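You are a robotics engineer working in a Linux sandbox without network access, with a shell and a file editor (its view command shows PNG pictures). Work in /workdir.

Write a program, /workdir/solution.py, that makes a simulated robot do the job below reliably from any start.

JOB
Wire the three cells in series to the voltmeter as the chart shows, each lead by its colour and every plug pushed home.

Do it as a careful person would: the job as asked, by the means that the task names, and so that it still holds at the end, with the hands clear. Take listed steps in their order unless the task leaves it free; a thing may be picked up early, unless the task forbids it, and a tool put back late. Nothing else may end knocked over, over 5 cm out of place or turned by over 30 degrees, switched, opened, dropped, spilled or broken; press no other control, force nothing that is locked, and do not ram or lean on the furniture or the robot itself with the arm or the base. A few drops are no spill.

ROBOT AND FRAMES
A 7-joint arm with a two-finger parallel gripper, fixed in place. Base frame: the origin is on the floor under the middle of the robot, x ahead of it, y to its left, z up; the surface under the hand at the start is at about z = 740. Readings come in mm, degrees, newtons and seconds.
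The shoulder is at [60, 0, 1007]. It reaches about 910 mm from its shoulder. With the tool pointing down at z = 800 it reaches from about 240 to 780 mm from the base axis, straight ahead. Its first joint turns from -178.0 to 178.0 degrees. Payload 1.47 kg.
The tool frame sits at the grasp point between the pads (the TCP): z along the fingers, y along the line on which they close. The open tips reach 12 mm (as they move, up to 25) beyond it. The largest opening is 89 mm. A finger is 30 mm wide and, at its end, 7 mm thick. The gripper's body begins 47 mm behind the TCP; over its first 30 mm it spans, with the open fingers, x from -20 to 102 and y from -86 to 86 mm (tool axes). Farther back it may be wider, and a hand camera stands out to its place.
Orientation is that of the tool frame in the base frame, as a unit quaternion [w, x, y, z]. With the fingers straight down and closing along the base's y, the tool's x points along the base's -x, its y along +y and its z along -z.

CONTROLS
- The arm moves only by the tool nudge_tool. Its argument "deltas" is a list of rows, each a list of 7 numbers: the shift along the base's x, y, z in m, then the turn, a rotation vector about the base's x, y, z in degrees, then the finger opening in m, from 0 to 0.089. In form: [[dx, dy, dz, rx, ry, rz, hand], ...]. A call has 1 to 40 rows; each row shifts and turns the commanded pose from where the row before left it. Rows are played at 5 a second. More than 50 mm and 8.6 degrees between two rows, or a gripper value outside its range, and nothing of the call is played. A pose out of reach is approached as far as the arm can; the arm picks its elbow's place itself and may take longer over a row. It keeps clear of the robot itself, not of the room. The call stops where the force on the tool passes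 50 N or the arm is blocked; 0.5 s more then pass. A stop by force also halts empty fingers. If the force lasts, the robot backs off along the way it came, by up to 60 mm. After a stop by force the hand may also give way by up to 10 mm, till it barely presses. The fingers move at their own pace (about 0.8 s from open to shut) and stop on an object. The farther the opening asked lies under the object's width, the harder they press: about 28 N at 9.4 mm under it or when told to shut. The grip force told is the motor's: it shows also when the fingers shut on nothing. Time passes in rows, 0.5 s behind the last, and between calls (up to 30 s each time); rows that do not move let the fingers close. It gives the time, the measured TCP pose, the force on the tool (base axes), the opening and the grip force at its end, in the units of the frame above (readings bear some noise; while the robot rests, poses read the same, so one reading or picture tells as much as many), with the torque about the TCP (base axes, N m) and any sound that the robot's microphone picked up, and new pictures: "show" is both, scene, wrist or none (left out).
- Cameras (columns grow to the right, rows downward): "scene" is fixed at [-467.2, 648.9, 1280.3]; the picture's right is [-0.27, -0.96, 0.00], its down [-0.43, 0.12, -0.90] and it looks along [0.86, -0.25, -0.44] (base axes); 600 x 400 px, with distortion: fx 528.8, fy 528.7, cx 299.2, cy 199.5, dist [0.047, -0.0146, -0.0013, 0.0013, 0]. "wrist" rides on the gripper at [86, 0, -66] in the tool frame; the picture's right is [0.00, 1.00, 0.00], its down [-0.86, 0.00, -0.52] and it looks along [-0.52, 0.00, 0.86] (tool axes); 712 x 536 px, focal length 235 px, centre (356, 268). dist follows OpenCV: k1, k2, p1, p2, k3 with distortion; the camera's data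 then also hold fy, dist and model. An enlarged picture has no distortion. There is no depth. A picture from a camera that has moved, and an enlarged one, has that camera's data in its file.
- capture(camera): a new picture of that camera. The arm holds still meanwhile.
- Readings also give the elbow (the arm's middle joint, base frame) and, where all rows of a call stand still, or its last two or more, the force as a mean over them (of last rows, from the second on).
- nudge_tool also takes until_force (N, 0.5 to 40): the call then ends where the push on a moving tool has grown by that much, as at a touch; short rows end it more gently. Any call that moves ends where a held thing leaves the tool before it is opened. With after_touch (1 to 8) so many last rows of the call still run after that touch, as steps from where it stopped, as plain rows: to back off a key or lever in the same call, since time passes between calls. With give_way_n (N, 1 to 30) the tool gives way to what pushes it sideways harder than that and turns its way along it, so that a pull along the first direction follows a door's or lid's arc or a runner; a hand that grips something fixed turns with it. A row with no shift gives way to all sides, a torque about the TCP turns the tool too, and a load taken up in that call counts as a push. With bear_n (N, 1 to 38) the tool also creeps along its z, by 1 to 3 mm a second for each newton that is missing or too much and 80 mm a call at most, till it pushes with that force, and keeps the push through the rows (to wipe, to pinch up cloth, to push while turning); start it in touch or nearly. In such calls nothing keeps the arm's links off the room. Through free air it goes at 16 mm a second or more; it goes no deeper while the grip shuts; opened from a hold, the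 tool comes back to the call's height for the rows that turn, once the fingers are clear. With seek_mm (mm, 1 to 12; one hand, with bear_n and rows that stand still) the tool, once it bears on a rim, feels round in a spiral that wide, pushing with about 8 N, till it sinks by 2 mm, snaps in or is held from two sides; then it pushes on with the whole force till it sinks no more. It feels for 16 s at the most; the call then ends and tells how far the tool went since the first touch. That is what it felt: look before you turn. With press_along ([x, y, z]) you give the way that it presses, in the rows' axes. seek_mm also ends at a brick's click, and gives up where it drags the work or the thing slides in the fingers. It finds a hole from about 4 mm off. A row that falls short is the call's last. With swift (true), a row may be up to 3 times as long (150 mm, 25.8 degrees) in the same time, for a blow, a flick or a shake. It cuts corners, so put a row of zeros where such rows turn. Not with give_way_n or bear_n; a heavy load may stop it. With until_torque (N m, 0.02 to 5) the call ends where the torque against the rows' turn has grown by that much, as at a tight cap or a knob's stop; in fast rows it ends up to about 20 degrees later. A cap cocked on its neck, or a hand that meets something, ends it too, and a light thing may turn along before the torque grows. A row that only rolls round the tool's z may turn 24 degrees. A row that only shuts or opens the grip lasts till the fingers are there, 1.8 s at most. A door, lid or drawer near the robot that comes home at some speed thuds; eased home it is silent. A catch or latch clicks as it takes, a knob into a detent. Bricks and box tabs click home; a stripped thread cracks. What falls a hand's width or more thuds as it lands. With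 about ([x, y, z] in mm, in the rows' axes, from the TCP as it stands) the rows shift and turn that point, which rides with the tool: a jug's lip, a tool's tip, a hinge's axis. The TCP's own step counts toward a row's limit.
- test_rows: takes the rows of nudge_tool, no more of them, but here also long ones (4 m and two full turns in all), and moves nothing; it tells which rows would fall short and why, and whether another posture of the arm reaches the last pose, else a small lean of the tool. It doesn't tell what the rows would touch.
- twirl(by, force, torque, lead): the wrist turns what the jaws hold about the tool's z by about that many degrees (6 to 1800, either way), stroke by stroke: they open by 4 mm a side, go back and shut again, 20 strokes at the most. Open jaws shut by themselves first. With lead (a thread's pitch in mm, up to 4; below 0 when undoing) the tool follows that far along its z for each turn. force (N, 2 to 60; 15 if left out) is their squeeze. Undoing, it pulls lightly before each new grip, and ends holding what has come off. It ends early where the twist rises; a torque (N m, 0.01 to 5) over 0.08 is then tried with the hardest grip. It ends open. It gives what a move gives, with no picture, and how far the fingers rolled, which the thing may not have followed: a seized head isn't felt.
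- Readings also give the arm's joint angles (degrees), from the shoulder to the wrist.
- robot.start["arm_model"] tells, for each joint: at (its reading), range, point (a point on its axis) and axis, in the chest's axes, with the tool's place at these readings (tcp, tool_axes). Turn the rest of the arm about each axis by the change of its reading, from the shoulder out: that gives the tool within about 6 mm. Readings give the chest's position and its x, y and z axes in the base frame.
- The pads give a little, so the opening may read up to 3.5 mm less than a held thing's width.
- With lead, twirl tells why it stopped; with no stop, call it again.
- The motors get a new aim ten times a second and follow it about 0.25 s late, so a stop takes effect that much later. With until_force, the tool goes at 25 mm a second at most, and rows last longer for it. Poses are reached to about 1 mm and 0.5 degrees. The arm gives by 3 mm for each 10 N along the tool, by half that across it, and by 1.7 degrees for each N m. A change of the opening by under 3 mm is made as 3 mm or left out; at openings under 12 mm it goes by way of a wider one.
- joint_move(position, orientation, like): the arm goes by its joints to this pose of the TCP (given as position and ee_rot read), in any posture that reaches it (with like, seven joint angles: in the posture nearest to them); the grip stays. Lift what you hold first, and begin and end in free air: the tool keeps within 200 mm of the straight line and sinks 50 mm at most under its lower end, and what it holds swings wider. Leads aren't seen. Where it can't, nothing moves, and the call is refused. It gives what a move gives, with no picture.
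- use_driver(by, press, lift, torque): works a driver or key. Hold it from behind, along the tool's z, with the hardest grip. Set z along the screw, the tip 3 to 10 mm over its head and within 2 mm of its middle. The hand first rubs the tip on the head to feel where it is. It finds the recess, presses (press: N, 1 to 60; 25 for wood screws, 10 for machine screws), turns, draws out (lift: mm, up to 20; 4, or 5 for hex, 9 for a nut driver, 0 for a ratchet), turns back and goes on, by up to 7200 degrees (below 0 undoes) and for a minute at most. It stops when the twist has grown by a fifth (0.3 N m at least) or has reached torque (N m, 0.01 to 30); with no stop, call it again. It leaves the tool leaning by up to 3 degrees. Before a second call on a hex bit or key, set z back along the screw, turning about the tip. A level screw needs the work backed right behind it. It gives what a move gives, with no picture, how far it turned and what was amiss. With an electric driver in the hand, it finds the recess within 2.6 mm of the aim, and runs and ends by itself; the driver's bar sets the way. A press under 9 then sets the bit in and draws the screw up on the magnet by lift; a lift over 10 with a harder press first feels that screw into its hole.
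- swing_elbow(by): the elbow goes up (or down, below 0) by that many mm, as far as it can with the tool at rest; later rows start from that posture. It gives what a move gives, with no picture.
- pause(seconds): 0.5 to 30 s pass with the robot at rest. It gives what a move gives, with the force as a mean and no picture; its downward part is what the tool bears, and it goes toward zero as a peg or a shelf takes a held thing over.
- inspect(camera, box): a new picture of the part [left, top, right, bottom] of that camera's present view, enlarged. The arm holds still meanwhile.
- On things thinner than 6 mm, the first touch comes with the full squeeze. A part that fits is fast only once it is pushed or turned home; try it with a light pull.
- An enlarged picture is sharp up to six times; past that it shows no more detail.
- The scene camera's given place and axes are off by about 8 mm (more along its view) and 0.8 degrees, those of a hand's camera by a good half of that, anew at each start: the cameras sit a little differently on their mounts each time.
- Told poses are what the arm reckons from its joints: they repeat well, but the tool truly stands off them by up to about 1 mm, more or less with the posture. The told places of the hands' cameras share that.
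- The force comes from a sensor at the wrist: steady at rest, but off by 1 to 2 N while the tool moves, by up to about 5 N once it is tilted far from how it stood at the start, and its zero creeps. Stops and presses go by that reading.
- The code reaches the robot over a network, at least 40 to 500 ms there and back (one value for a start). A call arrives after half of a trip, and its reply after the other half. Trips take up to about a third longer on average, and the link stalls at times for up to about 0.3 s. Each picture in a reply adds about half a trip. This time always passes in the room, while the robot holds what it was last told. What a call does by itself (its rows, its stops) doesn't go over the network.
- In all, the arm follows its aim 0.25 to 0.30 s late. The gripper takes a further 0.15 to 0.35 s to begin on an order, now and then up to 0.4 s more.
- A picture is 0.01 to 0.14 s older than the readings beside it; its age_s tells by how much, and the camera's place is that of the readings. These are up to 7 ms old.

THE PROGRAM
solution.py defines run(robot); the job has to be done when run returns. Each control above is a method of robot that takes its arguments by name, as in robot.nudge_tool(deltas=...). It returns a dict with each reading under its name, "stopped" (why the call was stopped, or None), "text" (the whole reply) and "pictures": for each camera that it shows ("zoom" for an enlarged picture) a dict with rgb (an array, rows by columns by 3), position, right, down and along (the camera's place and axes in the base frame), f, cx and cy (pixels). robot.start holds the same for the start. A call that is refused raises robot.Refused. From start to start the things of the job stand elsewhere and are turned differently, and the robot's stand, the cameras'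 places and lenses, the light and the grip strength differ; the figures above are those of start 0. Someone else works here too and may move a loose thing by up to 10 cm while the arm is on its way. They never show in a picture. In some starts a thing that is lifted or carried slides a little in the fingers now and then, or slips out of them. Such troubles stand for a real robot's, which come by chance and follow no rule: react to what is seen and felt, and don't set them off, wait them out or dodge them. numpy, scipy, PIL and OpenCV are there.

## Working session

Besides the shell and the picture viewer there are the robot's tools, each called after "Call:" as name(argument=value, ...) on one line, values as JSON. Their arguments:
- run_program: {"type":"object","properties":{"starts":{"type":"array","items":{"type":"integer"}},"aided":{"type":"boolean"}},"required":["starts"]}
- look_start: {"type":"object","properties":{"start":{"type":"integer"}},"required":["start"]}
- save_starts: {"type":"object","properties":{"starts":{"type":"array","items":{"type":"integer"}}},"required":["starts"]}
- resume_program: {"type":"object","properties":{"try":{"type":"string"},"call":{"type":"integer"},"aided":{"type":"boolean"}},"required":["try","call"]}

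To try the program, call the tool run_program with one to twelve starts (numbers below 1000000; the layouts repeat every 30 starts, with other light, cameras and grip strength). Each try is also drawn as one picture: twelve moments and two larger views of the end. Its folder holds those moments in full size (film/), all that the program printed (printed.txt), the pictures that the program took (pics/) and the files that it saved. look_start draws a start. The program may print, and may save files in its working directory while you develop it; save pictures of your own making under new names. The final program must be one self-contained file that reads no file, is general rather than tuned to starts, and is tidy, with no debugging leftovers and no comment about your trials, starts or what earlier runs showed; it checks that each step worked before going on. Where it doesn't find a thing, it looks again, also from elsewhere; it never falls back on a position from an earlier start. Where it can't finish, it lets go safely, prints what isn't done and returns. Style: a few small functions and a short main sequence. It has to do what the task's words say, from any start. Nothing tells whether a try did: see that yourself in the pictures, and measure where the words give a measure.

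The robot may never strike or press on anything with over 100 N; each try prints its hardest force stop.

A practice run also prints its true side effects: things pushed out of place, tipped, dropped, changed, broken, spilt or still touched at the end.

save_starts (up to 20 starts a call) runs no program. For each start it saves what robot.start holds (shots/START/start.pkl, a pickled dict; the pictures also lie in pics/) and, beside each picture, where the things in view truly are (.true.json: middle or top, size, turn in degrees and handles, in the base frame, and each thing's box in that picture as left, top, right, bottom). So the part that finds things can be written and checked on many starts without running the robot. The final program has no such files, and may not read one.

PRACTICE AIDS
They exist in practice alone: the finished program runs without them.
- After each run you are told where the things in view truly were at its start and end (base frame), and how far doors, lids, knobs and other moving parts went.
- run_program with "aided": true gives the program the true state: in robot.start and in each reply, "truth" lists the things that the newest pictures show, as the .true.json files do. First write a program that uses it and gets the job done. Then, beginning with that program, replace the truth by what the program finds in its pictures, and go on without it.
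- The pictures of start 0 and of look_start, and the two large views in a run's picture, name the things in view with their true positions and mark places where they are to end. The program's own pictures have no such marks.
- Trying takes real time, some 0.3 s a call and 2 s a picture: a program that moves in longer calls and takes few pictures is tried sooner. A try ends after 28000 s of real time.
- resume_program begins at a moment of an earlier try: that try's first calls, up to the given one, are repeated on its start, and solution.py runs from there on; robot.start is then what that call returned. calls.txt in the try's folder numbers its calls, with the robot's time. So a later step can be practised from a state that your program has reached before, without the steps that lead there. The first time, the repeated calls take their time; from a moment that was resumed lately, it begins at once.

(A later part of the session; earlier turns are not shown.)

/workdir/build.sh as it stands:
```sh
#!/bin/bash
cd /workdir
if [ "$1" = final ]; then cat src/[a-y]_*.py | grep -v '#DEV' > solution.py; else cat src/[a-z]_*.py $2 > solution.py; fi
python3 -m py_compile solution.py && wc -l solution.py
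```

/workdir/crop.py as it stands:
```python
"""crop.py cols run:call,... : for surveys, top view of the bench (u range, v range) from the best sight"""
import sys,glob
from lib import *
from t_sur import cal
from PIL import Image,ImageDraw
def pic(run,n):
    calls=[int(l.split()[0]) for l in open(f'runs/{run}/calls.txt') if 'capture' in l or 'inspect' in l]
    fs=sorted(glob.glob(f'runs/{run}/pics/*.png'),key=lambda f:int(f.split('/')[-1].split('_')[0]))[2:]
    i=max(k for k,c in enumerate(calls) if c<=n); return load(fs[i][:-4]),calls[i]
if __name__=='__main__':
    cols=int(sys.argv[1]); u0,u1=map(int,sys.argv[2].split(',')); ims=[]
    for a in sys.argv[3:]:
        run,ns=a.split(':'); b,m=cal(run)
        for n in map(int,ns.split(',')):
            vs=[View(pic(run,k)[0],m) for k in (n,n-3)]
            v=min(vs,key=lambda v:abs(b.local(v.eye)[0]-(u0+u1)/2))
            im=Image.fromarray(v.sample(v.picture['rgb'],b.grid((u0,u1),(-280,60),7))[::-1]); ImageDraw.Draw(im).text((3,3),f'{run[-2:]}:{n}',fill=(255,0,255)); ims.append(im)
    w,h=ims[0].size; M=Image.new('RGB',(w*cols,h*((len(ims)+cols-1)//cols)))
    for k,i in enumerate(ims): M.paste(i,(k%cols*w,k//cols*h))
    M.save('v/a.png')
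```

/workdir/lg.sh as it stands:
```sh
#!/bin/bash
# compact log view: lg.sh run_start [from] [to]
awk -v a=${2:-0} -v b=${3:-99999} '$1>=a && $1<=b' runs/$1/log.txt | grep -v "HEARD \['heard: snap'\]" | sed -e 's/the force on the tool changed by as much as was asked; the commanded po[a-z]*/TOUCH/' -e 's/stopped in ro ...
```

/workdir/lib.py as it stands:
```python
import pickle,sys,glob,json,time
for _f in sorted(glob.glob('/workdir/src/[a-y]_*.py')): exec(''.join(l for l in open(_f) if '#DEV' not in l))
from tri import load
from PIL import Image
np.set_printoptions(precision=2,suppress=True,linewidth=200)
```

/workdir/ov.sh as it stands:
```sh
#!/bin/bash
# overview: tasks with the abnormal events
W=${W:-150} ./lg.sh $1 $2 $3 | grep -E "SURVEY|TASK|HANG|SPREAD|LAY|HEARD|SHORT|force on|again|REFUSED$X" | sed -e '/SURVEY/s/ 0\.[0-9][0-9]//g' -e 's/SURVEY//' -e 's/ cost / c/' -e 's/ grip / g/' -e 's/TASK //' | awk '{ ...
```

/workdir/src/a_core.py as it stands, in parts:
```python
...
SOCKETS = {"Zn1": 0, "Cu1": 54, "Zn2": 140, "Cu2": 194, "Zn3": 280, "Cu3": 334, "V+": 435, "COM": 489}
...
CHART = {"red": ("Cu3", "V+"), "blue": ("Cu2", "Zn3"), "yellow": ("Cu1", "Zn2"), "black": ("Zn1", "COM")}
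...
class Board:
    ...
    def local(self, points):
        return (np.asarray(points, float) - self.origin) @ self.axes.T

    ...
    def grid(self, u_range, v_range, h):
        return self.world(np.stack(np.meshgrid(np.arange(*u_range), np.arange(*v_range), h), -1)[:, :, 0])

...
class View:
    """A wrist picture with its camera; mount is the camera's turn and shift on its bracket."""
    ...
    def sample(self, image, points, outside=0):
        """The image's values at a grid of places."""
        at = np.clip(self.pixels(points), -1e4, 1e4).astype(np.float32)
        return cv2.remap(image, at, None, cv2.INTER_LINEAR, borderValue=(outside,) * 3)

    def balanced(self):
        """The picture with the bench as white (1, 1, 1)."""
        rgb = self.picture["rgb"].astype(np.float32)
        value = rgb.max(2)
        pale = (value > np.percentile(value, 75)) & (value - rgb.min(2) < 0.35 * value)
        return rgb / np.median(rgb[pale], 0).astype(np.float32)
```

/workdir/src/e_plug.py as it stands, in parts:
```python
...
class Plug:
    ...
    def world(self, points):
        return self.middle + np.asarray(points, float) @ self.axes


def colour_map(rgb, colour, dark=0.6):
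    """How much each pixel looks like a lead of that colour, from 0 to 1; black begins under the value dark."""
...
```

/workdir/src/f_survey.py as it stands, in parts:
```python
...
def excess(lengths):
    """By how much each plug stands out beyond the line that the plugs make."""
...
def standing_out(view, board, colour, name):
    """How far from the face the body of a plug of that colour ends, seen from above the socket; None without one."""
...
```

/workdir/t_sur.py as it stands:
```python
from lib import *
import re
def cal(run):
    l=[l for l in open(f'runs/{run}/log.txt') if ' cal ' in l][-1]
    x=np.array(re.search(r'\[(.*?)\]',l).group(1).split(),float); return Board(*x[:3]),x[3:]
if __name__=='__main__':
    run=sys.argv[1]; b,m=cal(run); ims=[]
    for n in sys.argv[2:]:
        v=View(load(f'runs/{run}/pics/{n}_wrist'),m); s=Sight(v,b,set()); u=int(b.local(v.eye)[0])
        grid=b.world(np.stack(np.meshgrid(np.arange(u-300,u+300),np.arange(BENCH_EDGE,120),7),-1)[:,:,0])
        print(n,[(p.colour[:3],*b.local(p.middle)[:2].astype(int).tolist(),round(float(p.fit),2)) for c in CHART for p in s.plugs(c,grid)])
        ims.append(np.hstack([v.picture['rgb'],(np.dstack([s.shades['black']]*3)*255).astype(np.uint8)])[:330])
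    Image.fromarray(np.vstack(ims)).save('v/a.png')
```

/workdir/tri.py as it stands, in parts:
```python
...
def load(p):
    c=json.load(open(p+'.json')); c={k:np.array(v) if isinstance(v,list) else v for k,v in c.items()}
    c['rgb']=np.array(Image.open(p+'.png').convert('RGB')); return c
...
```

Call:
run_program(starts=[300,301,302,303,304,305,306,307,308,309,310,319])

```text
start 300: the program ran to its end; ended at 699 s after 268 calls; force stops 0; side effects: none; picture: runs/038_start300/film.png
truly, at the start (base frame, mm): yellow test lead middle [314.0, 209.0, 743.0]; yellow banana plug middle [346.0, 304.0, 747.0], turned -55.0 degrees; yellow banana plug middle [414.0, 205.0, 747.0], turned -55.0 degrees; blue test lead middle [273.0, 392.0, 743.0]; blue banana plug middle [245.0, 488.0, 747.0], turned -20.0 degrees; blue banana plug middle [357.0, 446.0, 747.0], turned -20.0 degrees; red test lead middle [381.0, 344.0, 743.0]; red banana plug middle [414.0, 438.0, 747.0], turned -56.0 degrees; red banana plug middle [482.0, 339.0, 747.0], turned -56.0 degrees; black test lead middle [300.0, 319.0, 742.0]; black banana plug middle [188.0, 657.0, 747.0], turned -50.0 degrees; black banana plug middle [616.0, 154.0, 747.0], turned -50.0 degrees
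truly, at the end (base frame, mm): yellow test lead middle [249.0, 520.0, 763.0]; yellow banana plug middle [274.0, 604.0, 786.0], turned -45.0 degrees; yellow banana plug middle [335.0, 543.0, 786.0], turned -45.0 degrees; blue test lead middle [347.0, 420.0, 765.0]; blue banana plug middle [373.0, 505.0, 786.0], turned -45.0 degrees; blue banana plug middle [434.0, 444.0, 786.0], turned -45.0 degrees; red test lead middle [453.0, 315.0, 765.0]; red banana plug middle [472.0, 406.0, 786.0], turned -45.0 degrees; red banana plug middle [543.0, 334.0, 786.0], turned -45.0 degrees; black test lead middle [291.0, 331.0, 750.0]; black banana plug middle [236.0, 642.0, 786.0], turned -46.0 degrees; black banana plug middle [582.0, 296.0, 786.0], turned -45.0 degrees
All eight plugs are home.

start 301: the program ran to its end; ended at 746 s after 257 calls; force stops 0; side effects: none; picture: runs/038_start301/film.png
truly, at the start (base frame, mm): yellow test lead middle [453.0, 289.0, 744.0]; yellow banana plug middle [472.0, 388.0, 747.0], turned -46.0 degrees; yellow banana plug middle [552.0, 301.0, 747.0], turned -47.0 degrees; blue test lead middle [228.0, 487.0, 743.0]; blue banana plug middle [273.0, 575.0, 747.0], turned -65.0 degrees; blue banana plug middle [328.0, 470.0, 747.0], turned -64.0 degrees; red test lead middle [485.0, 274.0, 743.0]; red banana plug middle [503.0, 373.0, 747.0], turned -47.0 degrees; red banana plug middle [585.0, 286.0, 747.0], turned -46.0 degrees; black test lead middle [398.0, 297.0, 742.0]; black banana plug middle [253.0, 615.0, 747.0], turned -44.0 degrees; black banana plug middle [730.0, 161.0, 747.0], turned -46.0 degrees
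truly, at the end (base frame, mm): yellow test lead middle [355.0, 485.0, 763.0]; yellow banana plug middle [380.0, 568.0, 786.0], turned -45.0 degrees; yellow banana plug middle [441.0, 507.0, 786.0], turned -45.0 degrees; blue test lead middle [453.0, 386.0, 763.0]; blue banana plug middle [479.0, 469.0, 786.0], turned -45.0 degrees; blue banana plug middle [540.0, 408.0, 786.0], turned -45.0 degrees; red test lead middle [558.0, 282.0, 764.0]; red banana plug middle [578.0, 370.0, 786.0], turned -45.0 degrees; red banana plug middle [649.0, 299.0, 786.0], turned -45.0 degrees; black test lead middle [398.0, 306.0, 751.0]; black banana plug middle [342.0, 606.0, 786.0], turned -45.0 degrees; black banana plug middle [688.0, 260.0, 786.0], turned -45.0 degrees; wiring chart middle [719.0, 570.0, 873.0], turned -42.0 degrees
All eight plugs are home.

start 302: the program ran to its end; ended at 730 s after 273 calls; force stops 0; side effects: none; picture: runs/038_start302/film.png
truly, at the start (base frame, mm): yellow test lead middle [505.0, 128.0, 744.0]; yellow banana plug middle [495.0, 228.0, 747.0], turned -31.0 degrees; yellow banana plug middle [598.0, 167.0, 747.0], turned -31.0 degrees; blue test lead middle [413.0, 354.0, 744.0]; blue banana plug middle [401.0, 452.0, 747.0], turned -32.0 degrees; blue banana plug middle [510.0, 393.0, 747.0], turned -33.0 degrees; red test lead middle [438.0, 297.0, 746.0]; red banana plug middle [418.0, 395.0, 748.0], turned -25.0 degrees; red banana plug middle [527.0, 345.0, 747.0], turned -26.0 degrees; black test lead middle [440.0, 290.0, 742.0]; black banana plug middle [353.0, 636.0, 747.0], turned -54.0 degrees; black banana plug middle [745.0, 106.0, 747.0], turned -53.0 degrees
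truly, at the end (base frame, mm): yellow test lead middle [391.0, 449.0, 762.0]; yellow banana plug middle [415.0, 533.0, 786.0], turned -45.0 degrees; yellow banana plug middle [476.0, 472.0, 786.0], turned -45.0 degrees; blue test lead middle [489.0, 348.0, 767.0]; blue banana plug middle [514.0, 434.0, 786.0], turned -45.0 degrees; blue banana plug middle [575.0, 373.0, 786.0], turned -45.0 degrees; red test lead middle [594.0, 247.0, 763.0]; red banana plug middle [613.0, 335.0, 786.0], turned -45.0 degrees; red banana plug middle [685.0, 263.0, 786.0], turned -45.0 degrees; black test lead middle [431.0, 274.0, 751.0]; black banana plug middle [723.0, 225.0, 786.0], turned -45.0 degrees; wiring chart middle [723.0, 553.0, 873.0], turned -40.0 degrees
All eight plugs are home.

start 303: the program ran to its end; ended at 928 s after 316 calls; force stops 0; side effects: none; picture: runs/038_start303/film.png
truly, at the start (base frame, mm): yellow test lead middle [524.0, 95.0, 743.0]; yellow banana plug middle [488.0, 189.0, 747.0], turned -16.0 degrees; yellow banana plug middle [604.0, 157.0, 747.0], turned -16.0 degrees; blue test lead middle [286.0, 275.0, 744.0]; blue banana plug middle [286.0, 375.0, 747.0], turned -37.0 degrees; blue banana plug middle [382.0, 303.0, 747.0], turned -37.0 degrees; red test lead middle [369.0, 282.0, 743.0]; red banana plug middle [424.0, 367.0, 747.0], turned -69.0 degrees; red banana plug middle [466.0, 254.0, 747.0], turned -70.0 degrees; black test lead middle [433.0, 328.0, 742.0]; black banana plug middle [244.0, 631.0, 747.0], turned -36.0 degrees; black banana plug middle [778.0, 243.0, 747.0], turned -36.0 degrees
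truly, at the end (base frame, mm): yellow test lead middle [322.0, 447.0, 763.0]; yellow banana plug middle [345.0, 533.0, 786.0], turned -45.0 degrees; yellow banana plug middle [405.0, 472.0, 786.0], turned -45.0 degrees; blue test lead middle [420.0, 344.0, 769.0]; blue banana plug middle [444.0, 434.0, 786.0], turned 164.0 degrees; blue banana plug middle [505.0, 373.0, 786.0], turned -45.0 degrees; red test lead middle [520.0, 250.0, 764.0]; red banana plug middle [543.0, 335.0, 786.0], turned -45.0 degrees; red banana plug middle [614.0, 263.0, 786.0], turned -45.0 degrees; black test lead middle [407.0, 313.0, 751.0]; black banana plug middle [306.0, 571.0, 786.0], turned -45.0 degrees; black banana plug middle [652.0, 225.0, 786.0], turned -45.0 degrees
All eight plugs are home.

start 304: the program ran to its end; ended at 670 s after 257 calls; force stops 0; side effects: none; picture: runs/038_start304/film.png
truly, at the start (base frame, mm): yellow test lead middle [454.0, 168.0, 743.0]; yellow banana plug middle [465.0, 268.0, 747.0], turned -43.0 degrees; yellow banana plug middle [553.0, 186.0, 747.0], turned -43.0 degrees; blue test lead middle [313.0, 347.0, 743.0]; blue banana plug middle [328.0, 446.0, 747.0], turned -45.0 degrees; blue banana plug middle [413.0, 361.0, 747.0], turned -46.0 degrees; red test lead middle [448.0, 339.0, 743.0]; red banana plug middle [456.0, 432.0, 747.0], turned -37.0 degrees; red banana plug middle [552.0, 360.0, 747.0], turned -37.0 degrees; black test lead middle [471.0, 227.0, 742.0]; black banana plug middle [274.0, 523.0, 747.0], turned -31.0 degrees; black banana plug middle [822.0, 154.0, 747.0], turned -34.0 degrees
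truly, at the end (base frame, mm): yellow test lead middle [355.0, 485.0, 763.0]; yellow banana plug middle [380.0, 568.0, 786.0], turned -45.0 degrees; yellow banana plug middle [441.0, 507.0, 786.0], turned -45.0 degrees; blue test lead middle [455.0, 383.0, 765.0]; blue banana plug middle [479.0, 469.0, 786.0], turned -45.0 degrees; blue banana plug middle [540.0, 408.0, 786.0], turned -45.0 degrees; red test lead middle [553.0, 289.0, 764.0]; red banana plug middle [578.0, 370.0, 786.0], turned -45.0 degrees; red banana plug middle [649.0, 299.0, 786.0], turned -45.0 degrees; black test lead middle [424.0, 275.0, 750.0]; black banana plug middle [342.0, 606.0, 786.0], turned -45.0 degrees; black banana plug middle [688.0, 260.0, 786.0], turned -45.0 degrees; wiring chart middle [703.0, 600.0, 873.0], turned -47.0 degrees
All eight plugs are home.

start 305: the program ran to its end; ended at 1281 s after 507 calls; force stops 0; side effects: none; picture: runs/038_start305/film.png
truly, at the start (base frame, mm): yellow test lead middle [510.0, 271.0, 745.0]; yellow banana plug middle [564.0, 355.0, 747.0], turned -71.0 degrees; yellow banana plug middle [607.0, 243.0, 747.0], turned -69.0 degrees; blue test lead middle [174.0, 541.0, 743.0]; blue banana plug middle [229.0, 625.0, 747.0], turned -68.0 degrees; blue banana plug middle [270.0, 516.0, 747.0], turned -69.0 degrees; red test lead middle [417.0, 378.0, 743.0]; red banana plug middle [432.0, 477.0, 747.0], turned -45.0 degrees; red banana plug middle [517.0, 392.0, 747.0], turned -45.0 degrees; black test lead middle [406.0, 389.0, 744.0]; black banana plug middle [282.0, 739.0, 747.0], turned -32.0 degrees; black banana plug middle [734.0, 278.0, 747.0], turned -39.0 degrees
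truly, at the end (base frame, mm): yellow test lead middle [323.0, 517.0, 763.0]; yellow banana plug middle [345.0, 603.0, 786.0], turned -45.0 degrees; yellow banana plug middle [406.0, 543.0, 786.0], turned -45.0 degrees; blue test lead middle [419.0, 419.0, 764.0]; blue banana plug middle [444.0, 505.0, 786.0], turned -45.0 degrees; blue banana plug middle [504.0, 444.0, 786.0], turned -45.0 degrees; red test lead middle [523.0, 317.0, 763.0]; red banana plug middle [543.0, 405.0, 786.0], turned -45.0 degrees; red banana plug middle [614.0, 334.0, 786.0], turned -45.0 degrees; black test lead middle [361.0, 319.0, 751.0]; black banana plug middle [306.0, 642.0, 786.0], turned -45.0 degrees; black banana plug middle [652.0, 296.0, 786.0], turned -45.0 degrees; wiring chart middle [643.0, 621.0, 873.0], turned -44.0 degrees
All eight plugs are home.

start 306: the program ran to its end; ended at 693 s after 272 calls; force stops 0; side effects: none; picture: runs/038_start306/film.png
truly, at the start (base frame, mm): yellow test lead middle [591.0, 80.0, 744.0]; yellow banana plug middle [557.0, 174.0, 747.0], turned -19.0 degrees; yellow banana plug middle [673.0, 140.0, 747.0], turned -17.0 degrees; blue test lead middle [244.0, 369.0, 746.0]; blue banana plug middle [262.0, 467.0, 747.0], turned -48.0 degrees; blue banana plug middle [346.0, 381.0, 747.0], turned -48.0 degrees; red test lead middle [349.0, 350.0, 743.0]; red banana plug middle [413.0, 427.0, 747.0], turned -76.0 degrees; red banana plug middle [442.0, 310.0, 747.0], turned -76.0 degrees; black test lead middle [417.0, 256.0, 742.0]; black banana plug middle [231.0, 559.0, 747.0], turned -36.0 degrees; black banana plug middle [760.0, 164.0, 747.0], turned -37.0 degrees
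truly, at the end (base frame, mm): yellow test lead middle [356.0, 413.0, 762.0]; yellow banana plug middle [380.0, 497.0, 786.0], turned -45.0 degrees; yellow banana plug middle [441.0, 437.0, 786.0], turned -45.0 degrees; blue test lead middle [454.0, 312.0, 766.0]; blue banana plug middle [479.0, 398.0, 786.0], turned -45.0 degrees; blue banana plug middle [540.0, 338.0, 786.0], turned -45.0 degrees; red test lead middle [560.0, 209.0, 764.0]; red banana plug middle [578.0, 299.0, 786.0], turned -45.0 degrees; red banana plug middle [649.0, 228.0, 786.0], turned -45.0 degrees; black test lead middle [402.0, 266.0, 751.0]; black banana plug middle [342.0, 536.0, 786.0], turned -45.0 degrees; black banana plug middle [688.0, 190.0, 786.0], turned -45.0 degrees
All eight plugs are home.

start 307: the program ran to its end; ended at 699 s after 259 calls; force stops 0; side effects: none; picture: runs/038_start307/film.png
truly, at the start (base frame, mm): yellow test lead middle [447.0, 179.0, 743.0]; yellow banana plug middle [411.0, 274.0, 747.0], turned -17.0 degrees; yellow banana plug middle [526.0, 240.0, 747.0], turned -15.0 degrees; blue test lead middle [241.0, 532.0, 743.0]; blue banana plug middle [268.0, 629.0, 747.0], turned -53.0 degrees; blue banana plug middle [341.0, 534.0, 747.0], turned -53.0 degrees; red test lead middle [390.0, 378.0, 743.0]; red banana plug middle [448.0, 460.0, 747.0], turned -72.0 degrees; red banana plug middle [486.0, 346.0, 747.0], turned -72.0 degrees; black test lead middle [321.0, 306.0, 736.0]; black banana plug middle [231.0, 658.0, 747.0], turned -52.0 degrees; black banana plug middle [633.0, 135.0, 747.0], turned -56.0 degrees
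truly, at the end (base frame, mm): yellow test lead middle [321.0, 520.0, 762.0]; yellow banana plug middle [345.0, 604.0, 786.0], turned -45.0 degrees; yellow banana plug middle [405.0, 543.0, 786.0], turned -45.0 degrees; blue test lead middle [418.0, 420.0, 765.0]; blue banana plug middle [444.0, 504.0, 786.0], turned -45.0 degrees; blue banana plug middle [504.0, 444.0, 786.0], turned -45.0 degrees; red test lead middle [524.0, 315.0, 764.0]; red banana plug middle [543.0, 405.0, 786.0], turned -45.0 degrees; red banana plug middle [614.0, 334.0, 786.0], turned -45.0 degrees; black test lead middle [342.0, 321.0, 747.0]; black banana plug middle [306.0, 642.0, 786.0], turned -45.0 degrees; black banana plug middle [652.0, 296.0, 786.0], turned -45.0 degrees
All eight plugs are home.

start 308: the program ran to its end; ended at 794 s after 301 calls; force stops 0; side effects: none; picture: runs/038_start308/film.png
truly, at the start (base frame, mm): yellow test lead middle [510.0, 69.0, 743.0]; yellow banana plug middle [479.0, 165.0, 747.0], turned -18.0 degrees; yellow banana plug middle [593.0, 127.0, 747.0], turned -18.0 degrees; blue test lead middle [192.0, 334.0, 743.0]; blue banana plug middle [230.0, 427.0, 747.0], turned -58.0 degrees; blue banana plug middle [293.0, 325.0, 747.0], turned -58.0 degrees; red test lead middle [275.0, 312.0, 743.0]; red banana plug middle [340.0, 388.0, 747.0], turned -77.0 degrees; red banana plug middle [367.0, 271.0, 747.0], turned -77.0 degrees; black test lead middle [492.0, 229.0, 743.0]; black banana plug middle [281.0, 490.0, 747.0], turned -41.0 degrees; black banana plug middle [780.0, 59.0, 747.0], turned -41.0 degrees
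truly, at the end (base frame, mm): yellow test lead middle [320.0, 378.0, 764.0]; yellow banana plug middle [345.0, 462.0, 786.0], turned -45.0 degrees; yellow banana plug middle [406.0, 401.0, 786.0], turned -45.0 degrees; blue test lead middle [416.0, 281.0, 764.0]; blue banana plug middle [444.0, 363.0, 786.0], turned -45.0 degrees; blue banana plug middle [504.0, 302.0, 786.0], turned -45.0 degrees; red test lead middle [524.0, 176.0, 763.0]; red banana plug middle [543.0, 264.0, 786.0], turned -45.0 degrees; red banana plug middle [614.0, 193.0, 786.0], turned -45.0 degrees; black test lead middle [450.0, 249.0, 752.0]; black banana plug middle [307.0, 500.0, 786.0], turned -45.0 degrees; black banana plug middle [652.0, 154.0, 786.0], turned -45.0 degrees; wiring chart middle [656.0, 476.0, 873.0], turned -44.0 degrees
All eight plugs are home.

start 309: the program ran to its end; ended at 787 s after 274 calls; force stops 0; side effects: none; picture: runs/038_start309/film.png
truly, at the start (base frame, mm): yellow test lead middle [421.0, 189.0, 743.0]; yellow banana plug middle [486.0, 266.0, 747.0], turned -77.0 degrees; yellow banana plug middle [513.0, 149.0, 747.0], turned -77.0 degrees; blue test lead middle [151.0, 532.0, 743.0]; blue banana plug middle [185.0, 635.0, 747.0], turned -60.0 degrees; blue banana plug middle [244.0, 531.0, 747.0], turned -60.0 degrees; red test lead middle [268.0, 294.0, 744.0]; red banana plug middle [324.0, 379.0, 747.0], turned -70.0 degrees; red banana plug middle [364.0, 266.0, 747.0], turned -70.0 degrees; black test lead middle [280.0, 265.0, 743.0]; black banana plug middle [119.0, 583.0, 747.0], turned -41.0 degrees; black banana plug middle [620.0, 153.0, 747.0], turned -41.0 degrees
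truly, at the end (base frame, mm): yellow test lead middle [250.0, 449.0, 762.0]; yellow banana plug middle [274.0, 533.0, 786.0], turned -45.0 degrees; yellow banana plug middle [335.0, 472.0, 786.0], turned -45.0 degrees; blue test lead middle [359.0, 339.0, 766.0]; blue banana plug middle [373.0, 434.0, 786.0], turned -45.0 degrees; blue banana plug middle [434.0, 373.0, 786.0], turned -45.0 degrees; red test lead middle [453.0, 246.0, 763.0]; red banana plug middle [472.0, 335.0, 786.0], turned -45.0 degrees; red banana plug middle [543.0, 263.0, 786.0], turned -45.0 degrees; black test lead middle [316.0, 315.0, 752.0]; black banana plug middle [236.0, 571.0, 786.0], turned -45.0 degrees; black banana plug middle [582.0, 225.0, 786.0], turned -45.0 degrees; wiring chart middle [614.0, 566.0, 873.0], turned -46.0 degrees
All eight plugs are home.

start 310: the program ran to its end; ended at 812 s after 291 calls; force stops 0; side effects: none; picture: runs/038_start310/film.png
truly, at the start (base frame, mm): yellow test lead middle [400.0, 199.0, 743.0]; yellow banana plug middle [462.0, 278.0, 747.0], turned -75.0 degrees; yellow banana plug middle [494.0, 162.0, 747.0], turned -75.0 degrees; blue test lead middle [262.0, 369.0, 744.0]; blue banana plug middle [271.0, 469.0, 747.0], turned -42.0 degrees; blue banana plug middle [360.0, 388.0, 747.0], turned -42.0 degrees; red test lead middle [274.0, 320.0, 743.0]; red banana plug middle [316.0, 411.0, 747.0], turned -61.0 degrees; red banana plug middle [375.0, 306.0, 747.0], turned -61.0 degrees; black test lead middle [251.0, 290.0, 742.0]; black banana plug middle [92.0, 608.0, 747.0], turned -41.0 degrees; black banana plug middle [587.0, 171.0, 747.0], turned -41.0 degrees
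truly, at the end (base frame, mm): yellow test lead middle [252.0, 448.0, 762.0]; yellow banana plug middle [274.0, 533.0, 786.0], turned -45.0 degrees; yellow banana plug middle [335.0, 472.0, 786.0], turned -45.0 degrees; blue test lead middle [348.0, 349.0, 765.0]; blue banana plug middle [373.0, 434.0, 786.0], turned -45.0 degrees; blue banana plug middle [434.0, 373.0, 786.0], turned -45.0 degrees; red test lead middle [455.0, 245.0, 762.0]; red banana plug middle [472.0, 335.0, 786.0], turned -45.0 degrees; red banana plug middle [543.0, 263.0, 786.0], turned -45.0 degrees; black test lead middle [272.0, 283.0, 751.0]; black banana plug middle [236.0, 571.0, 786.0], turned -45.0 degrees; black banana plug middle [582.0, 225.0, 786.0], turned -45.0 degrees
All eight plugs are home.

start 319: the program ran to its end; ended at 760 s after 296 calls; force stops 0; side effects: none; picture: runs/038_start319/film.png
truly, at the start (base frame, mm): yellow test lead middle [462.0, 235.0, 743.0]; yellow banana plug middle [489.0, 332.0, 747.0], turned -52.0 degrees; yellow banana plug middle [563.0, 237.0, 747.0], turned -52.0 degrees; blue test lead middle [251.0, 369.0, 744.0]; blue banana plug middle [265.0, 469.0, 747.0], turned -42.0 degrees; blue banana plug middle [349.0, 386.0, 747.0], turned -42.0 degrees; red test lead middle [354.0, 262.0, 743.0]; red banana plug middle [402.0, 344.0, 747.0], turned -71.0 degrees; red banana plug middle [457.0, 237.0, 747.0], turned -70.0 degrees; black test lead middle [380.0, 216.0, 743.0]; black banana plug middle [245.0, 543.0, 747.0], turned -43.0 degrees; black banana plug middle [714.0, 78.0, 747.0], turned -46.0 degrees
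truly, at the end (base frame, mm): yellow test lead middle [355.0, 413.0, 763.0]; yellow banana plug middle [380.0, 497.0, 786.0], turned -45.0 degrees; yellow banana plug middle [441.0, 437.0, 786.0], turned -45.0 degrees; blue test lead middle [455.0, 316.0, 761.0]; blue banana plug middle [479.0, 398.0, 786.0], turned -45.0 degrees; blue banana plug middle [540.0, 338.0, 786.0], turned -45.0 degrees; red test lead middle [559.0, 208.0, 766.0]; red banana plug middle [578.0, 299.0, 786.0], turned -45.0 degrees; red banana plug middle [649.0, 228.0, 786.0], turned -45.0 degrees; black test lead middle [447.0, 234.0, 753.0]; black banana plug middle [342.0, 536.0, 786.0], turned 135.0 degrees; black banana plug middle [688.0, 190.0, 786.0], turned -45.0 degrees; wiring chart middle [730.0, 500.0, 873.0], turned -39.0 degrees
All eight plugs are home.
```

```bash
cd /workdir && cat > tops.py <<'EOF'
"""tops.py run refrun u0,u1 cols scale: top views of every survey of a run without log, board taken from refrun"""
from crop import *
run,ref=sys.argv[1:3]; u0,u1=map(int,sys.argv[3].split(',')); cols=int(sys.argv[4]); sc=float(sys.argv[5]); b,_=cal(ref)
calls=[int(l.split()[0]) for l in open(f'runs/{run}/calls.txt') if 'capture' in l and int(l.split()[0])>20]
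groups=[]
for c in calls:
    if groups and c-groups[-1][-1]<=4: groups[-1].append(c)
    else: groups.append([c])
ims=[]
for g in groups:
    vs=[View(pic(run,k)[0]) for k in g[:2]]; vs.sort(key=lambda v:b.local(v.eye)[0])
    parts=[v.sample(v.picture['rgb'],b.grid(r,(-290,50),7))[::-1] for v,r in zip((vs[0],vs[-1]),((u0,250),(250,u1)))]
    im=Image.fromarray(np.hstack(parts)); im=im.resize((int(im.width*sc),int(im.height*sc)),Image.LANCZOS); ImageDraw.Draw(im).text((3,im.height-14),f'{g[0]} n{len(g)}',fill=(255,0,255)); ims.append(im)
w,h=ims[0].size; M=Image.new('RGB',(w*cols,h*((len(ims)+cols-1)//cols)))
for k,i in enumerate(ims): M.paste(i,(k%cols*w,k//cols*h))
M.save('v/a.png'); print(len(ims),M.size)
EOF
python3 tops.py 038_start305 033_start185 -200,700 3 0.55; ./ov.sh 033_start185 | cut -c1-120 | grep -v "bla("; ls runs/038_start305; grep -c . runs/038_start305/printed.txt
```

```text
21 (1485, 1309)
26  yellow [491. -79.] side -1 -> Zn2 lay c-5.77 g0.15
33  SPREAD 515 1
36  LAY [605. -107. 30.5] 0.00
46  red [323. -36.] side 1 -> V+ seat c0.25 g0.17
53  SPREAD 334 1
72  red [318. -90.] side 1 -> Cu3 seat c0.95 g0.73
97  blue [61. -125.] side -1 -> Zn3 seat c1.57 g1.04
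104  SPREAD 194 1
124  blue [183. -89.] side -1 -> Cu2 seat c0.40 g0.24
149  yellow [605. -91.] side 1 -> Zn2 seat c0.14 g0.08
156  SPREAD 54 -1
176  yellow [48. -84.] side -1 -> Cu1 seat c0.18 g0.14
201  black [-85. 43.] cord side -1 -> Zn1 lay c5.32 g0.32
207  LAY [-20. -140. 29.] 4.25
217  black [-33. -64.] side -1 -> Zn1 seat c0.04 g0.00
253  black [556. 36.] cord side 1 -> COM lay c5.43 g0.43
259  LAY [520. -140. 29.] 17.83
269  black [517. -45.] side 1 -> COM seat c0.06 g0.01
calls.txt
film
film.png
pics
printed.txt
solution.py
1
```

View /workdir/v/a.png

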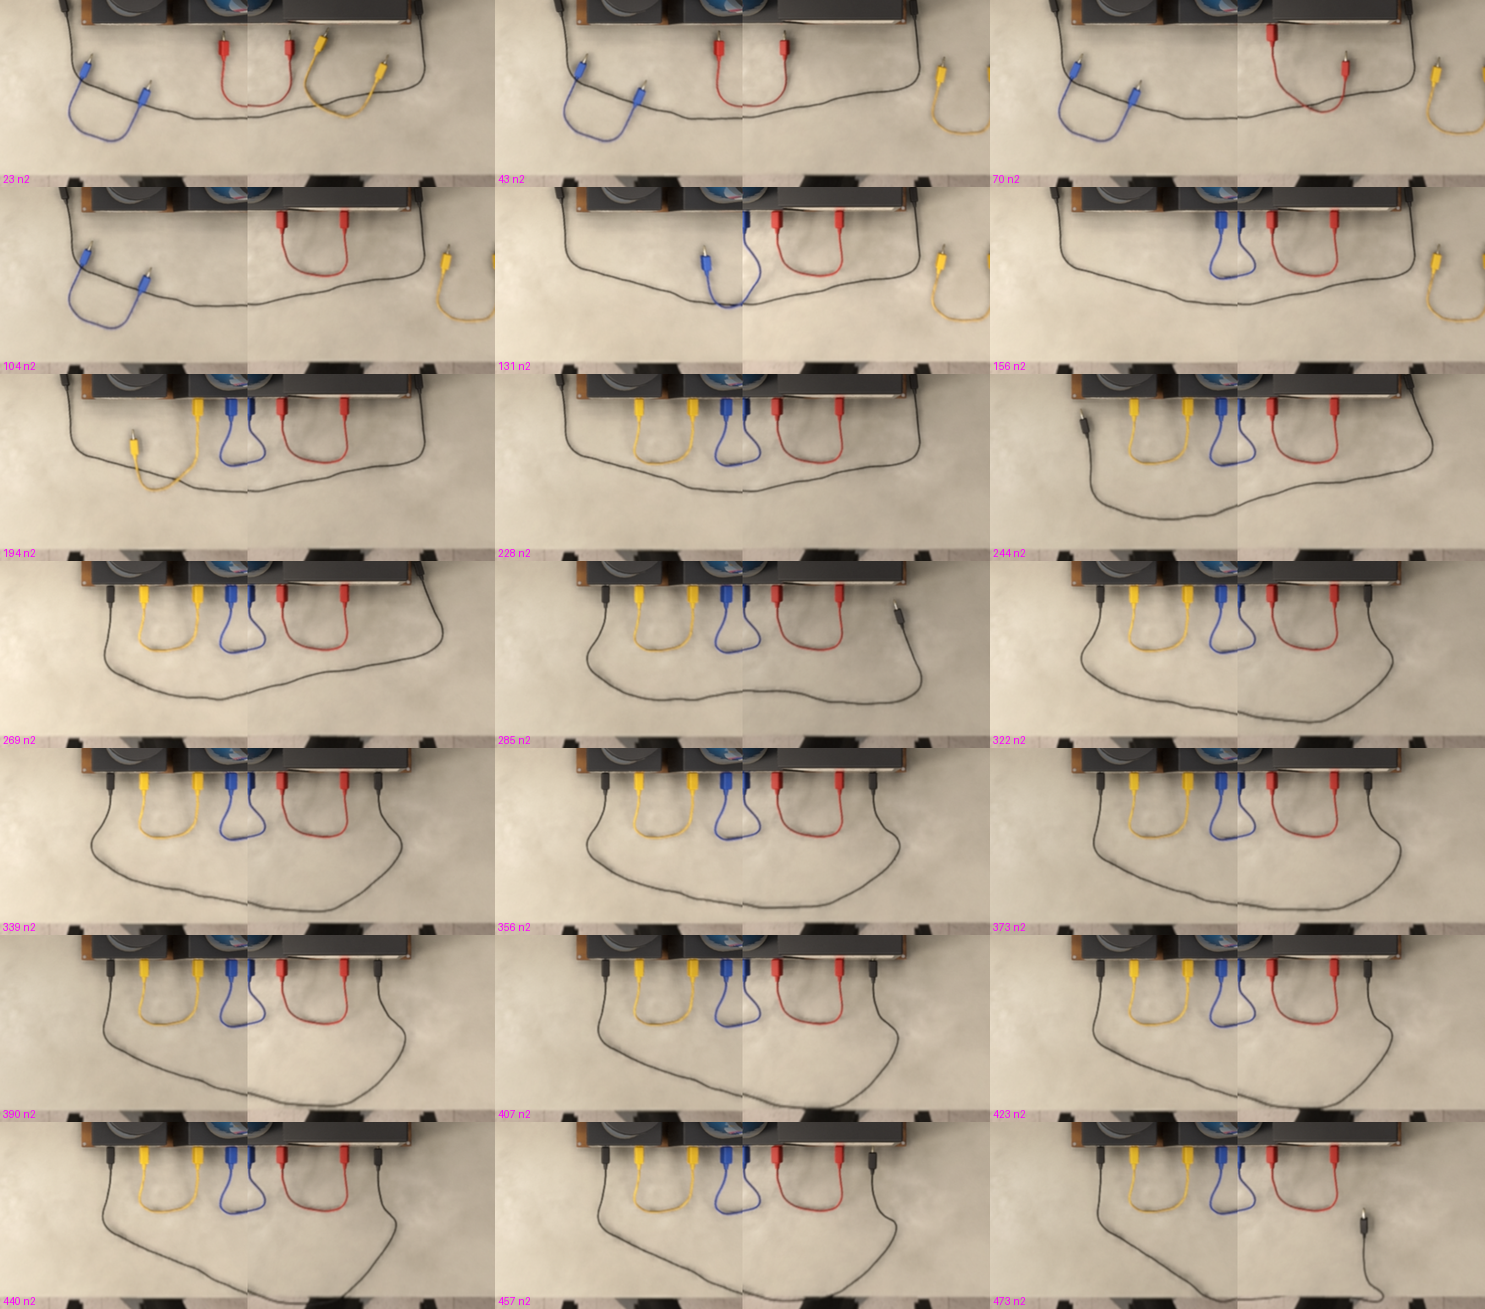

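```bash
cd /workdir && ./build.sh dev && sed -n '289,322p' runs/038_start305/calls.txt | awk '{printf "%s:%s ",$1,$4}'
```

```text
1312 solution.py
289:joint_move 290:nudge_tool 291:pause 292:inspect 293:nudge_tool 294:nudge_tool 295:nudge_tool 296:nudge_tool 297:nudge_tool 298:pause 299:inspect 300:nudge_tool 301:pause 302:inspect 303:nudge_tool 304:nudge_tool 305:nudge_tool 306:nudge_tool 307:nudge_tool 308:joint_move 309:pause 310:inspect 311:joint_move 312:pause 313:inspect 314:joint_move 315:pause 316:inspect 317:joint_move 318:pause 319:inspect 320:joint_move 321:pause 322:capture 
```

Call:
run_program(starts=[305])

```text
start 305: the program ran to its end; ended at 886 s after 311 calls; force stops 0; side effects: none; picture: runs/039_start305/film.png
truly, at the start (base frame, mm): yellow test lead middle [510.0, 271.0, 745.0]; yellow banana plug middle [564.0, 355.0, 747.0], turned -71.0 degrees; yellow banana plug middle [607.0, 243.0, 747.0], turned -69.0 degrees; blue test lead middle [174.0, 541.0, 743.0]; blue banana plug middle [229.0, 625.0, 747.0], turned -68.0 degrees; blue banana plug middle [270.0, 516.0, 747.0], turned -69.0 degrees; red test lead middle [417.0, 378.0, 743.0]; red banana plug middle [432.0, 477.0, 747.0], turned -45.0 degrees; red banana plug middle [517.0, 392.0, 747.0], turned -45.0 degrees; black test lead middle [406.0, 389.0, 744.0]; black banana plug middle [282.0, 739.0, 747.0], turned -32.0 degrees; black banana plug middle [734.0, 278.0, 747.0], turned -39.0 degrees
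truly, at the end (base frame, mm): yellow test lead middle [322.0, 518.0, 763.0]; yellow banana plug middle [345.0, 603.0, 786.0], turned -45.0 degrees; yellow banana plug middle [405.0, 543.0, 786.0], turned -45.0 degrees; blue test lead middle [420.0, 419.0, 763.0]; blue banana plug middle [444.0, 504.0, 786.0], turned -45.0 degrees; blue banana plug middle [504.0, 444.0, 786.0], turned -45.0 degrees; red test lead middle [523.0, 316.0, 764.0]; red banana plug middle [543.0, 405.0, 786.0], turned -45.0 degrees; red banana plug middle [614.0, 334.0, 786.0], turned -45.0 degrees; black test lead middle [369.0, 345.0, 751.0]; black banana plug middle [306.0, 642.0, 786.0], turned -45.0 degrees; black banana plug middle [652.0, 296.0, 786.0], turned -45.0 degrees; wiring chart middle [643.0, 621.0, 873.0], turned -44.0 degrees
rounds 12 0.2 -0.1 -0.1 0.0 0.0 -0.1 0.0 -0.1
All eight plugs are home.
```

```bash
cd /workdir && cat > t_g305.py <<'EOF'
from crop import *
b,m=cal('039_start305'); run='038_start305'; names=list(SOCKETS); ims=[]
for calls in ((310,313,316,319),(498,501,504,507)):
    L={}
    for pair,n in zip(zip(names[::2],names[1::2]),calls):
        v=View(pic(run,n)[0],m)
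        L.update({name:standing_out(v,b,c,name) for c in CHART for name in CHART[c] if name in pair})
    print(L); print({k:round(float(x),1) for k,x in excess({k:x for k,x in L.items() if x}).items()})
    rgb=v.balanced(); ims.append(np.hstack([v.picture['rgb'],np.dstack([colour_map(rgb,'black')*255]*3).astype(np.uint8)]))
Image.fromarray(np.vstack(ims)).resize((900,678)).save('v/a.png')
EOF
python3 t_g305.py; cat t_gap.py
```

```text
{'Cu1': np.float64(25.75), 'Zn1': np.float64(25.5), 'Cu2': np.float64(26.25), 'Zn2': np.float64(26.0), 'Cu3': np.float64(26.5), 'Zn3': np.float64(26.25), 'V+': np.float64(26.75), 'COM': None}
{'Cu1': 0.0, 'Zn1': -0.1, 'Cu2': 0.1, 'Zn2': 0.0, 'Cu3': -0.0, 'Zn3': -0.1, 'V+': -0.0}
{'Cu1': np.float64(26.0), 'Zn1': np.float64(25.75), 'Cu2': np.float64(26.0), 'Zn2': np.float64(26.0), 'Cu3': np.float64(26.25), 'Zn3': np.float64(26.25), 'V+': np.float64(26.75), 'COM': np.float64(26.75)}
{'Cu1': 0.2, 'Zn1': 0.0, 'Cu2': -0.1, 'Zn2': 0.0, 'Cu3': -0.1, 'Zn3': 0.0, 'V+': 0.2, 'COM': 0.1}
from crop import *
import os
def old(view,board,colour,name):
    across, out = np.meshgrid(np.arange(-12, 12, 0.25), np.arange(12, 55, 0.25))
    points = board.world(np.stack([SOCKETS[name] + across, -out, np.full(out.shape, 52)], -1))
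    width = 0.25 * (view.sample(colour_map(view.balanced(), colour), points) > 0.5).sum(1)
    body = np.cumsum(np.clip(width - 11, -2, 2))
    return out[np.argmax(body), 0] if body.max() > 50 and width[-1] < 11 else None
n=0
for f in sorted(glob.glob('runs/02[0-9]_*/log.txt')):
    run=f.split('/')[1]
    G=[(int(l.split()[0]),l.split()[3]) for l in open(f) if ' GAP ' in l]
    if not G: continue
    b,m=cal(run)
    for c,name in G:
        v=View(pic(run,c)[0],m); colour=[k for k in CHART if name in CHART[k]][0]
        a,z=old(v,b,colour,name),standing_out(v,b,colour,name); n+=1
        if (a is None)!=(z is None) or (a and abs(a-z)>0.5): print(run,c,name,a,z)
print(n)
```

View /workdir/v/a.png

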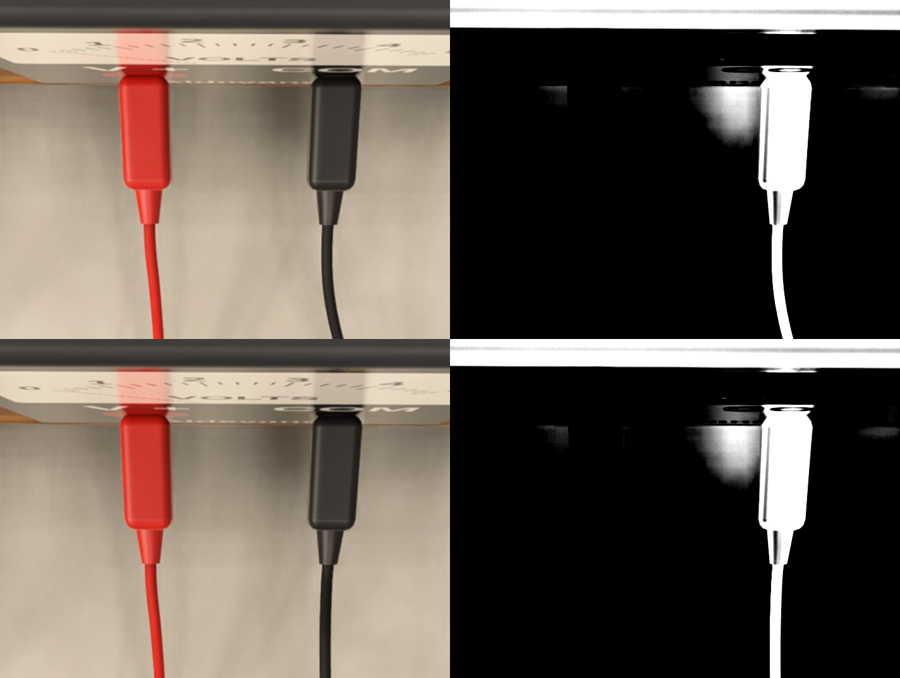

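```bash
cd /workdir && cat > t_gap2.py <<'EOF'
from crop import *
import os
across, out = np.meshgrid(np.arange(-14, 14, 0.25), np.arange(12, 55, 0.25))
def collect():
    D=[]; names=list(SOCKETS)
    for f in sorted(glob.glob('runs/02[3-9]_*/log.txt')+glob.glob('runs/03[03679]_*/log.txt')):
        run=f.split('/')[1]
        G=[(int(l.split()[0]),l.split()[3]) for l in open(f) if ' GAP ' in l]
        if not G: continue
        D+=[(run,run,c,n) for c,n in G]
    D+=[('038_start305','039_start305',c,n) for cs in ((310,313,316,319),(498,501,504,507)) for c,p in zip(cs,zip(names[::2],names[1::2])) for n in p]
    R=[]; last=None
    for run,ref,c,name in D:
        if last!=(run,c): b,m=cal(ref); v=View(pic(run,c)[0],m); rgb=v.balanced(); last=(run,c)
        colour=[k for k in CHART if name in CHART[k]][0]
        pts=b.world(np.stack([SOCKETS[name]+across,-out,np.full(out.shape,52)],-1))
        R.append((run,c,name,colour,{d:v.sample(colour_map(rgb,colour,d),pts).astype(np.float16) for d in ((0.5,0.55,0.6) if colour=='black' else (0.6,))}))
    pickle.dump(R,open('gaps.pkl','wb'))
if not os.path.exists('gaps.pkl'): collect()
R=pickle.load(open('gaps.pkl','rb'))
def meas(img,close,rows,pick):
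    shown=(img>0.5).astype(np.uint8)
    if close: shown=cv2.morphologyEx(shown,cv2.MORPH_CLOSE,np.ones((1,close),np.uint8))
    shown=shown.astype(float)
    def body(m): return np.cumsum(np.minimum(shown[:,m-24:m-19].mean(1),shown[:,m+20:m+25].mean(1))-0.5)
    if pick: bd=max((body(m) for m in range(28,84)),key=np.max)
    else: bd=body(28+np.argmax(gaussian_filter1d(shown[rows].mean(0),16)[28:-28]))
    return out[np.argmax(bd),0],bd.max()
for d,close,rows,pick in [(0.6,0,slice(0,40),0),(0.6,13,slice(0,40),0),(0.6,13,slice(30,80),0),(0.55,13,slice(30,80),0),(0.5,13,slice(30,80),0),(0.5,13,slice(0,40),0),(0.6,13,0,1),(0.5,13,0,1)]:
    M=[(r,*meas(r[4].get(d,r[4][0.6]),close,rows,pick)) for r in R]
    ref={}
    for r,e,s in M:
        if r[3]!='black' and s>20: ref.setdefault(r[0],[]).append(e)
    bad=[(r[0][4:],r[1],r[2],float(e),round(float(s))) for r,e,s in M if s<22 or abs(e-np.median(ref[r[0]]))>1.6]
    print(d,close,rows,pick,len(M),len(bad),bad[:14])
EOF
time python3 t_gap2.py
```

```text
0.6 0 slice(0, 40, None) 0 880 18 [('start53', 227, 'V+', 27.75, 32), ('start55', 606, 'Cu1', 22.25, 21), ('start55', 606, 'Zn1', 22.25, 20), ('start44', 276, 'COM', 12.0, 0), ('start63', 380, 'V+', 12.0, 0), ('start63', 380, 'COM', 12.0, 0), ('start104', 322, 'COM', 26.75, 12), ('start109', 428, 'Cu1', 28.5, 33), ('start109', 478, 'Zn1', 12.0, 0), ('start109', 701, 'Zn1', 12.0, 0), ('start169', 479, 'Zn2', 12.0, 0), ('start184', 271, 'COM', 25.75, 28), ('start229', 295, 'Cu2', 19.0, 14), ('start229', 307, 'Cu2', 19.0, 14)]
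0.6 13 slice(0, 40, None) 0 880 18 [('start53', 227, 'V+', 27.75, 32), ('start55', 606, 'Cu1', 22.25, 21), ('start55', 606, 'Zn1', 22.25, 20), ('start44', 276, 'COM', 12.0, 0), ('start63', 311, 'Zn1', 27.5, 32), ('start63', 339, 'Zn1', 27.0, 30), ('start63', 342, 'Cu2', 27.5, 32), ('start63', 371, 'Zn1', 27.25, 31), ('start63', 380, 'V+', 12.0, 0), ('start63', 380, 'COM', 12.0, 0), ('start63', 480, 'Zn1', 27.25, 31), ('start109', 428, 'Cu1', 28.5, 33), ('start109', 478, 'Zn1', 12.0, 0), ('start109', 701, 'Zn1', 12.0, 0)]
0.6 13 slice(30, 80, None) 0 880 18 [('start53', 227, 'V+', 27.75, 32), ('start55', 606, 'Cu1', 22.25, 20), ('start55', 606, 'Zn1', 22.25, 20), ('start44', 276, 'COM', 12.0, 0), ('start63', 311, 'Zn1', 27.5, 32), ('start63', 339, 'Zn1', 27.0, 30), ('start63', 371, 'Zn1', 27.25, 31), ('start63', 380, 'V+', 12.0, 0), ('start63', 380, 'COM', 12.0, 0), ('start63', 480, 'Zn1', 27.25, 31), ('start109', 428, 'Cu1', 28.5, 33), ('start109', 428, 'Zn1', 24.75, 15), ('start109', 456, 'Zn1', 24.75, 15), ('start109', 478, 'Zn1', 12.0, 0)]
0.55 13 slice(30, 80, None) 0 880 18 [('start53', 227, 'V+', 27.75, 32), ('start55', 606, 'Cu1', 22.25, 20), ('start55', 606, 'Zn1', 22.0, 20), ('start44', 276, 'COM', 12.0, 0), ('start63', 311, 'Zn1', 27.25, 31), ('start63', 339, 'Zn1', 27.0, 30), ('start63', 371, 'Zn1', 27.25, 31), ('start63', 380, 'V+', 12.0, 0), ('start63', 380, 'COM', 12.0, 0), ('start63', 480, 'Zn1', 27.25, 31), ('start109', 428, 'Cu1', 28.5, 33), ('start109', 428, 'Zn1', 24.75, 15), ('start109', 456, 'Zn1', 23.5, 5), ('start109', 478, 'Zn1', 12.0, 0)]
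0.5 13 slice(30, 80, None) 0 880 18 [('start53', 227, 'V+', 27.75, 32), ('start55', 606, 'Cu1', 22.25, 20), ('start55', 606, 'Zn1', 22.0, 20), ('start44', 276, 'COM', 12.0, 0), ('start63', 311, 'Zn1', 27.0, 30), ('start63', 371, 'Zn1', 27.0, 30), ('start63', 380, 'V+', 12.0, 0), ('start63', 380, 'COM', 12.0, 0), ('start63', 480, 'Zn1', 27.0, 30), ('start63', 508, 'Zn1', 27.5, 32), ('start109', 428, 'Cu1', 28.5, 33), ('start109', 428, 'Zn1', 24.5, 15), ('start109', 456, 'Zn1', 24.5, 14), ('start109', 478, 'Zn1', 12.0, 0)]
0.5 13 slice(0, 40, None) 0 880 18 [('start53', 227, 'V+', 27.75, 32), ('start55', 606, 'Cu1', 22.25, 21), ('start55', 606, 'Zn1', 22.25, 20), ('start44', 276, 'COM', 12.0, 0), ('start63', 311, 'Zn1', 27.0, 30), ('start63', 339, 'Zn1', 26.75, 29), ('start63', 342, 'Cu2', 27.5, 32), ('start63', 371, 'Zn1', 27.0, 30), ('start63', 380, 'V+', 12.0, 0), ('start63', 380, 'COM', 12.0, 0), ('start63', 480, 'Zn1', 27.0, 30), ('start63', 508, 'Zn1', 27.5, 32), ('start109', 428, 'Cu1', 28.5, 33), ('start109', 478, 'Zn1', 12.0, 0)]
0.6 13 0 1 880 11 [('start55', 606, 'Cu1', 22.25, 21), ('start55', 606, 'Zn1', 22.25, 20), ('start44', 276, 'COM', 12.0, 0), ('start63', 380, 'V+', 12.0, 0), ('start63', 380, 'COM', 12.0, 0), ('start109', 428, 'Cu1', 28.5, 33), ('start109', 478, 'Zn1', 12.0, 0), ('start109', 701, 'Zn1', 12.0, 0), ('start169', 479, 'Zn2', 12.0, 0), ('start229', 295, 'Cu2', 19.0, 14), ('start229', 307, 'Cu2', 19.0, 14)]
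0.5 13 0 1 880 11 [('start55', 606, 'Cu1', 22.25, 21), ('start55', 606, 'Zn1', 22.25, 20), ('start44', 276, 'COM', 12.0, 0), ('start63', 380, 'V+', 12.0, 0), ('start63', 380, 'COM', 12.0, 0), ('start109', 428, 'Cu1', 28.5, 33), ('start109', 478, 'Zn1', 12.0, 0), ('start109', 701, 'Zn1', 12.0, 0), ('start169', 479, 'Zn2', 12.0, 0), ('start229', 295, 'Cu2', 19.0, 14), ('start229', 307, 'Cu2', 19.0, 14)]
real	0m38.277s
user	0m36.775s
sys	0m1.034s
```

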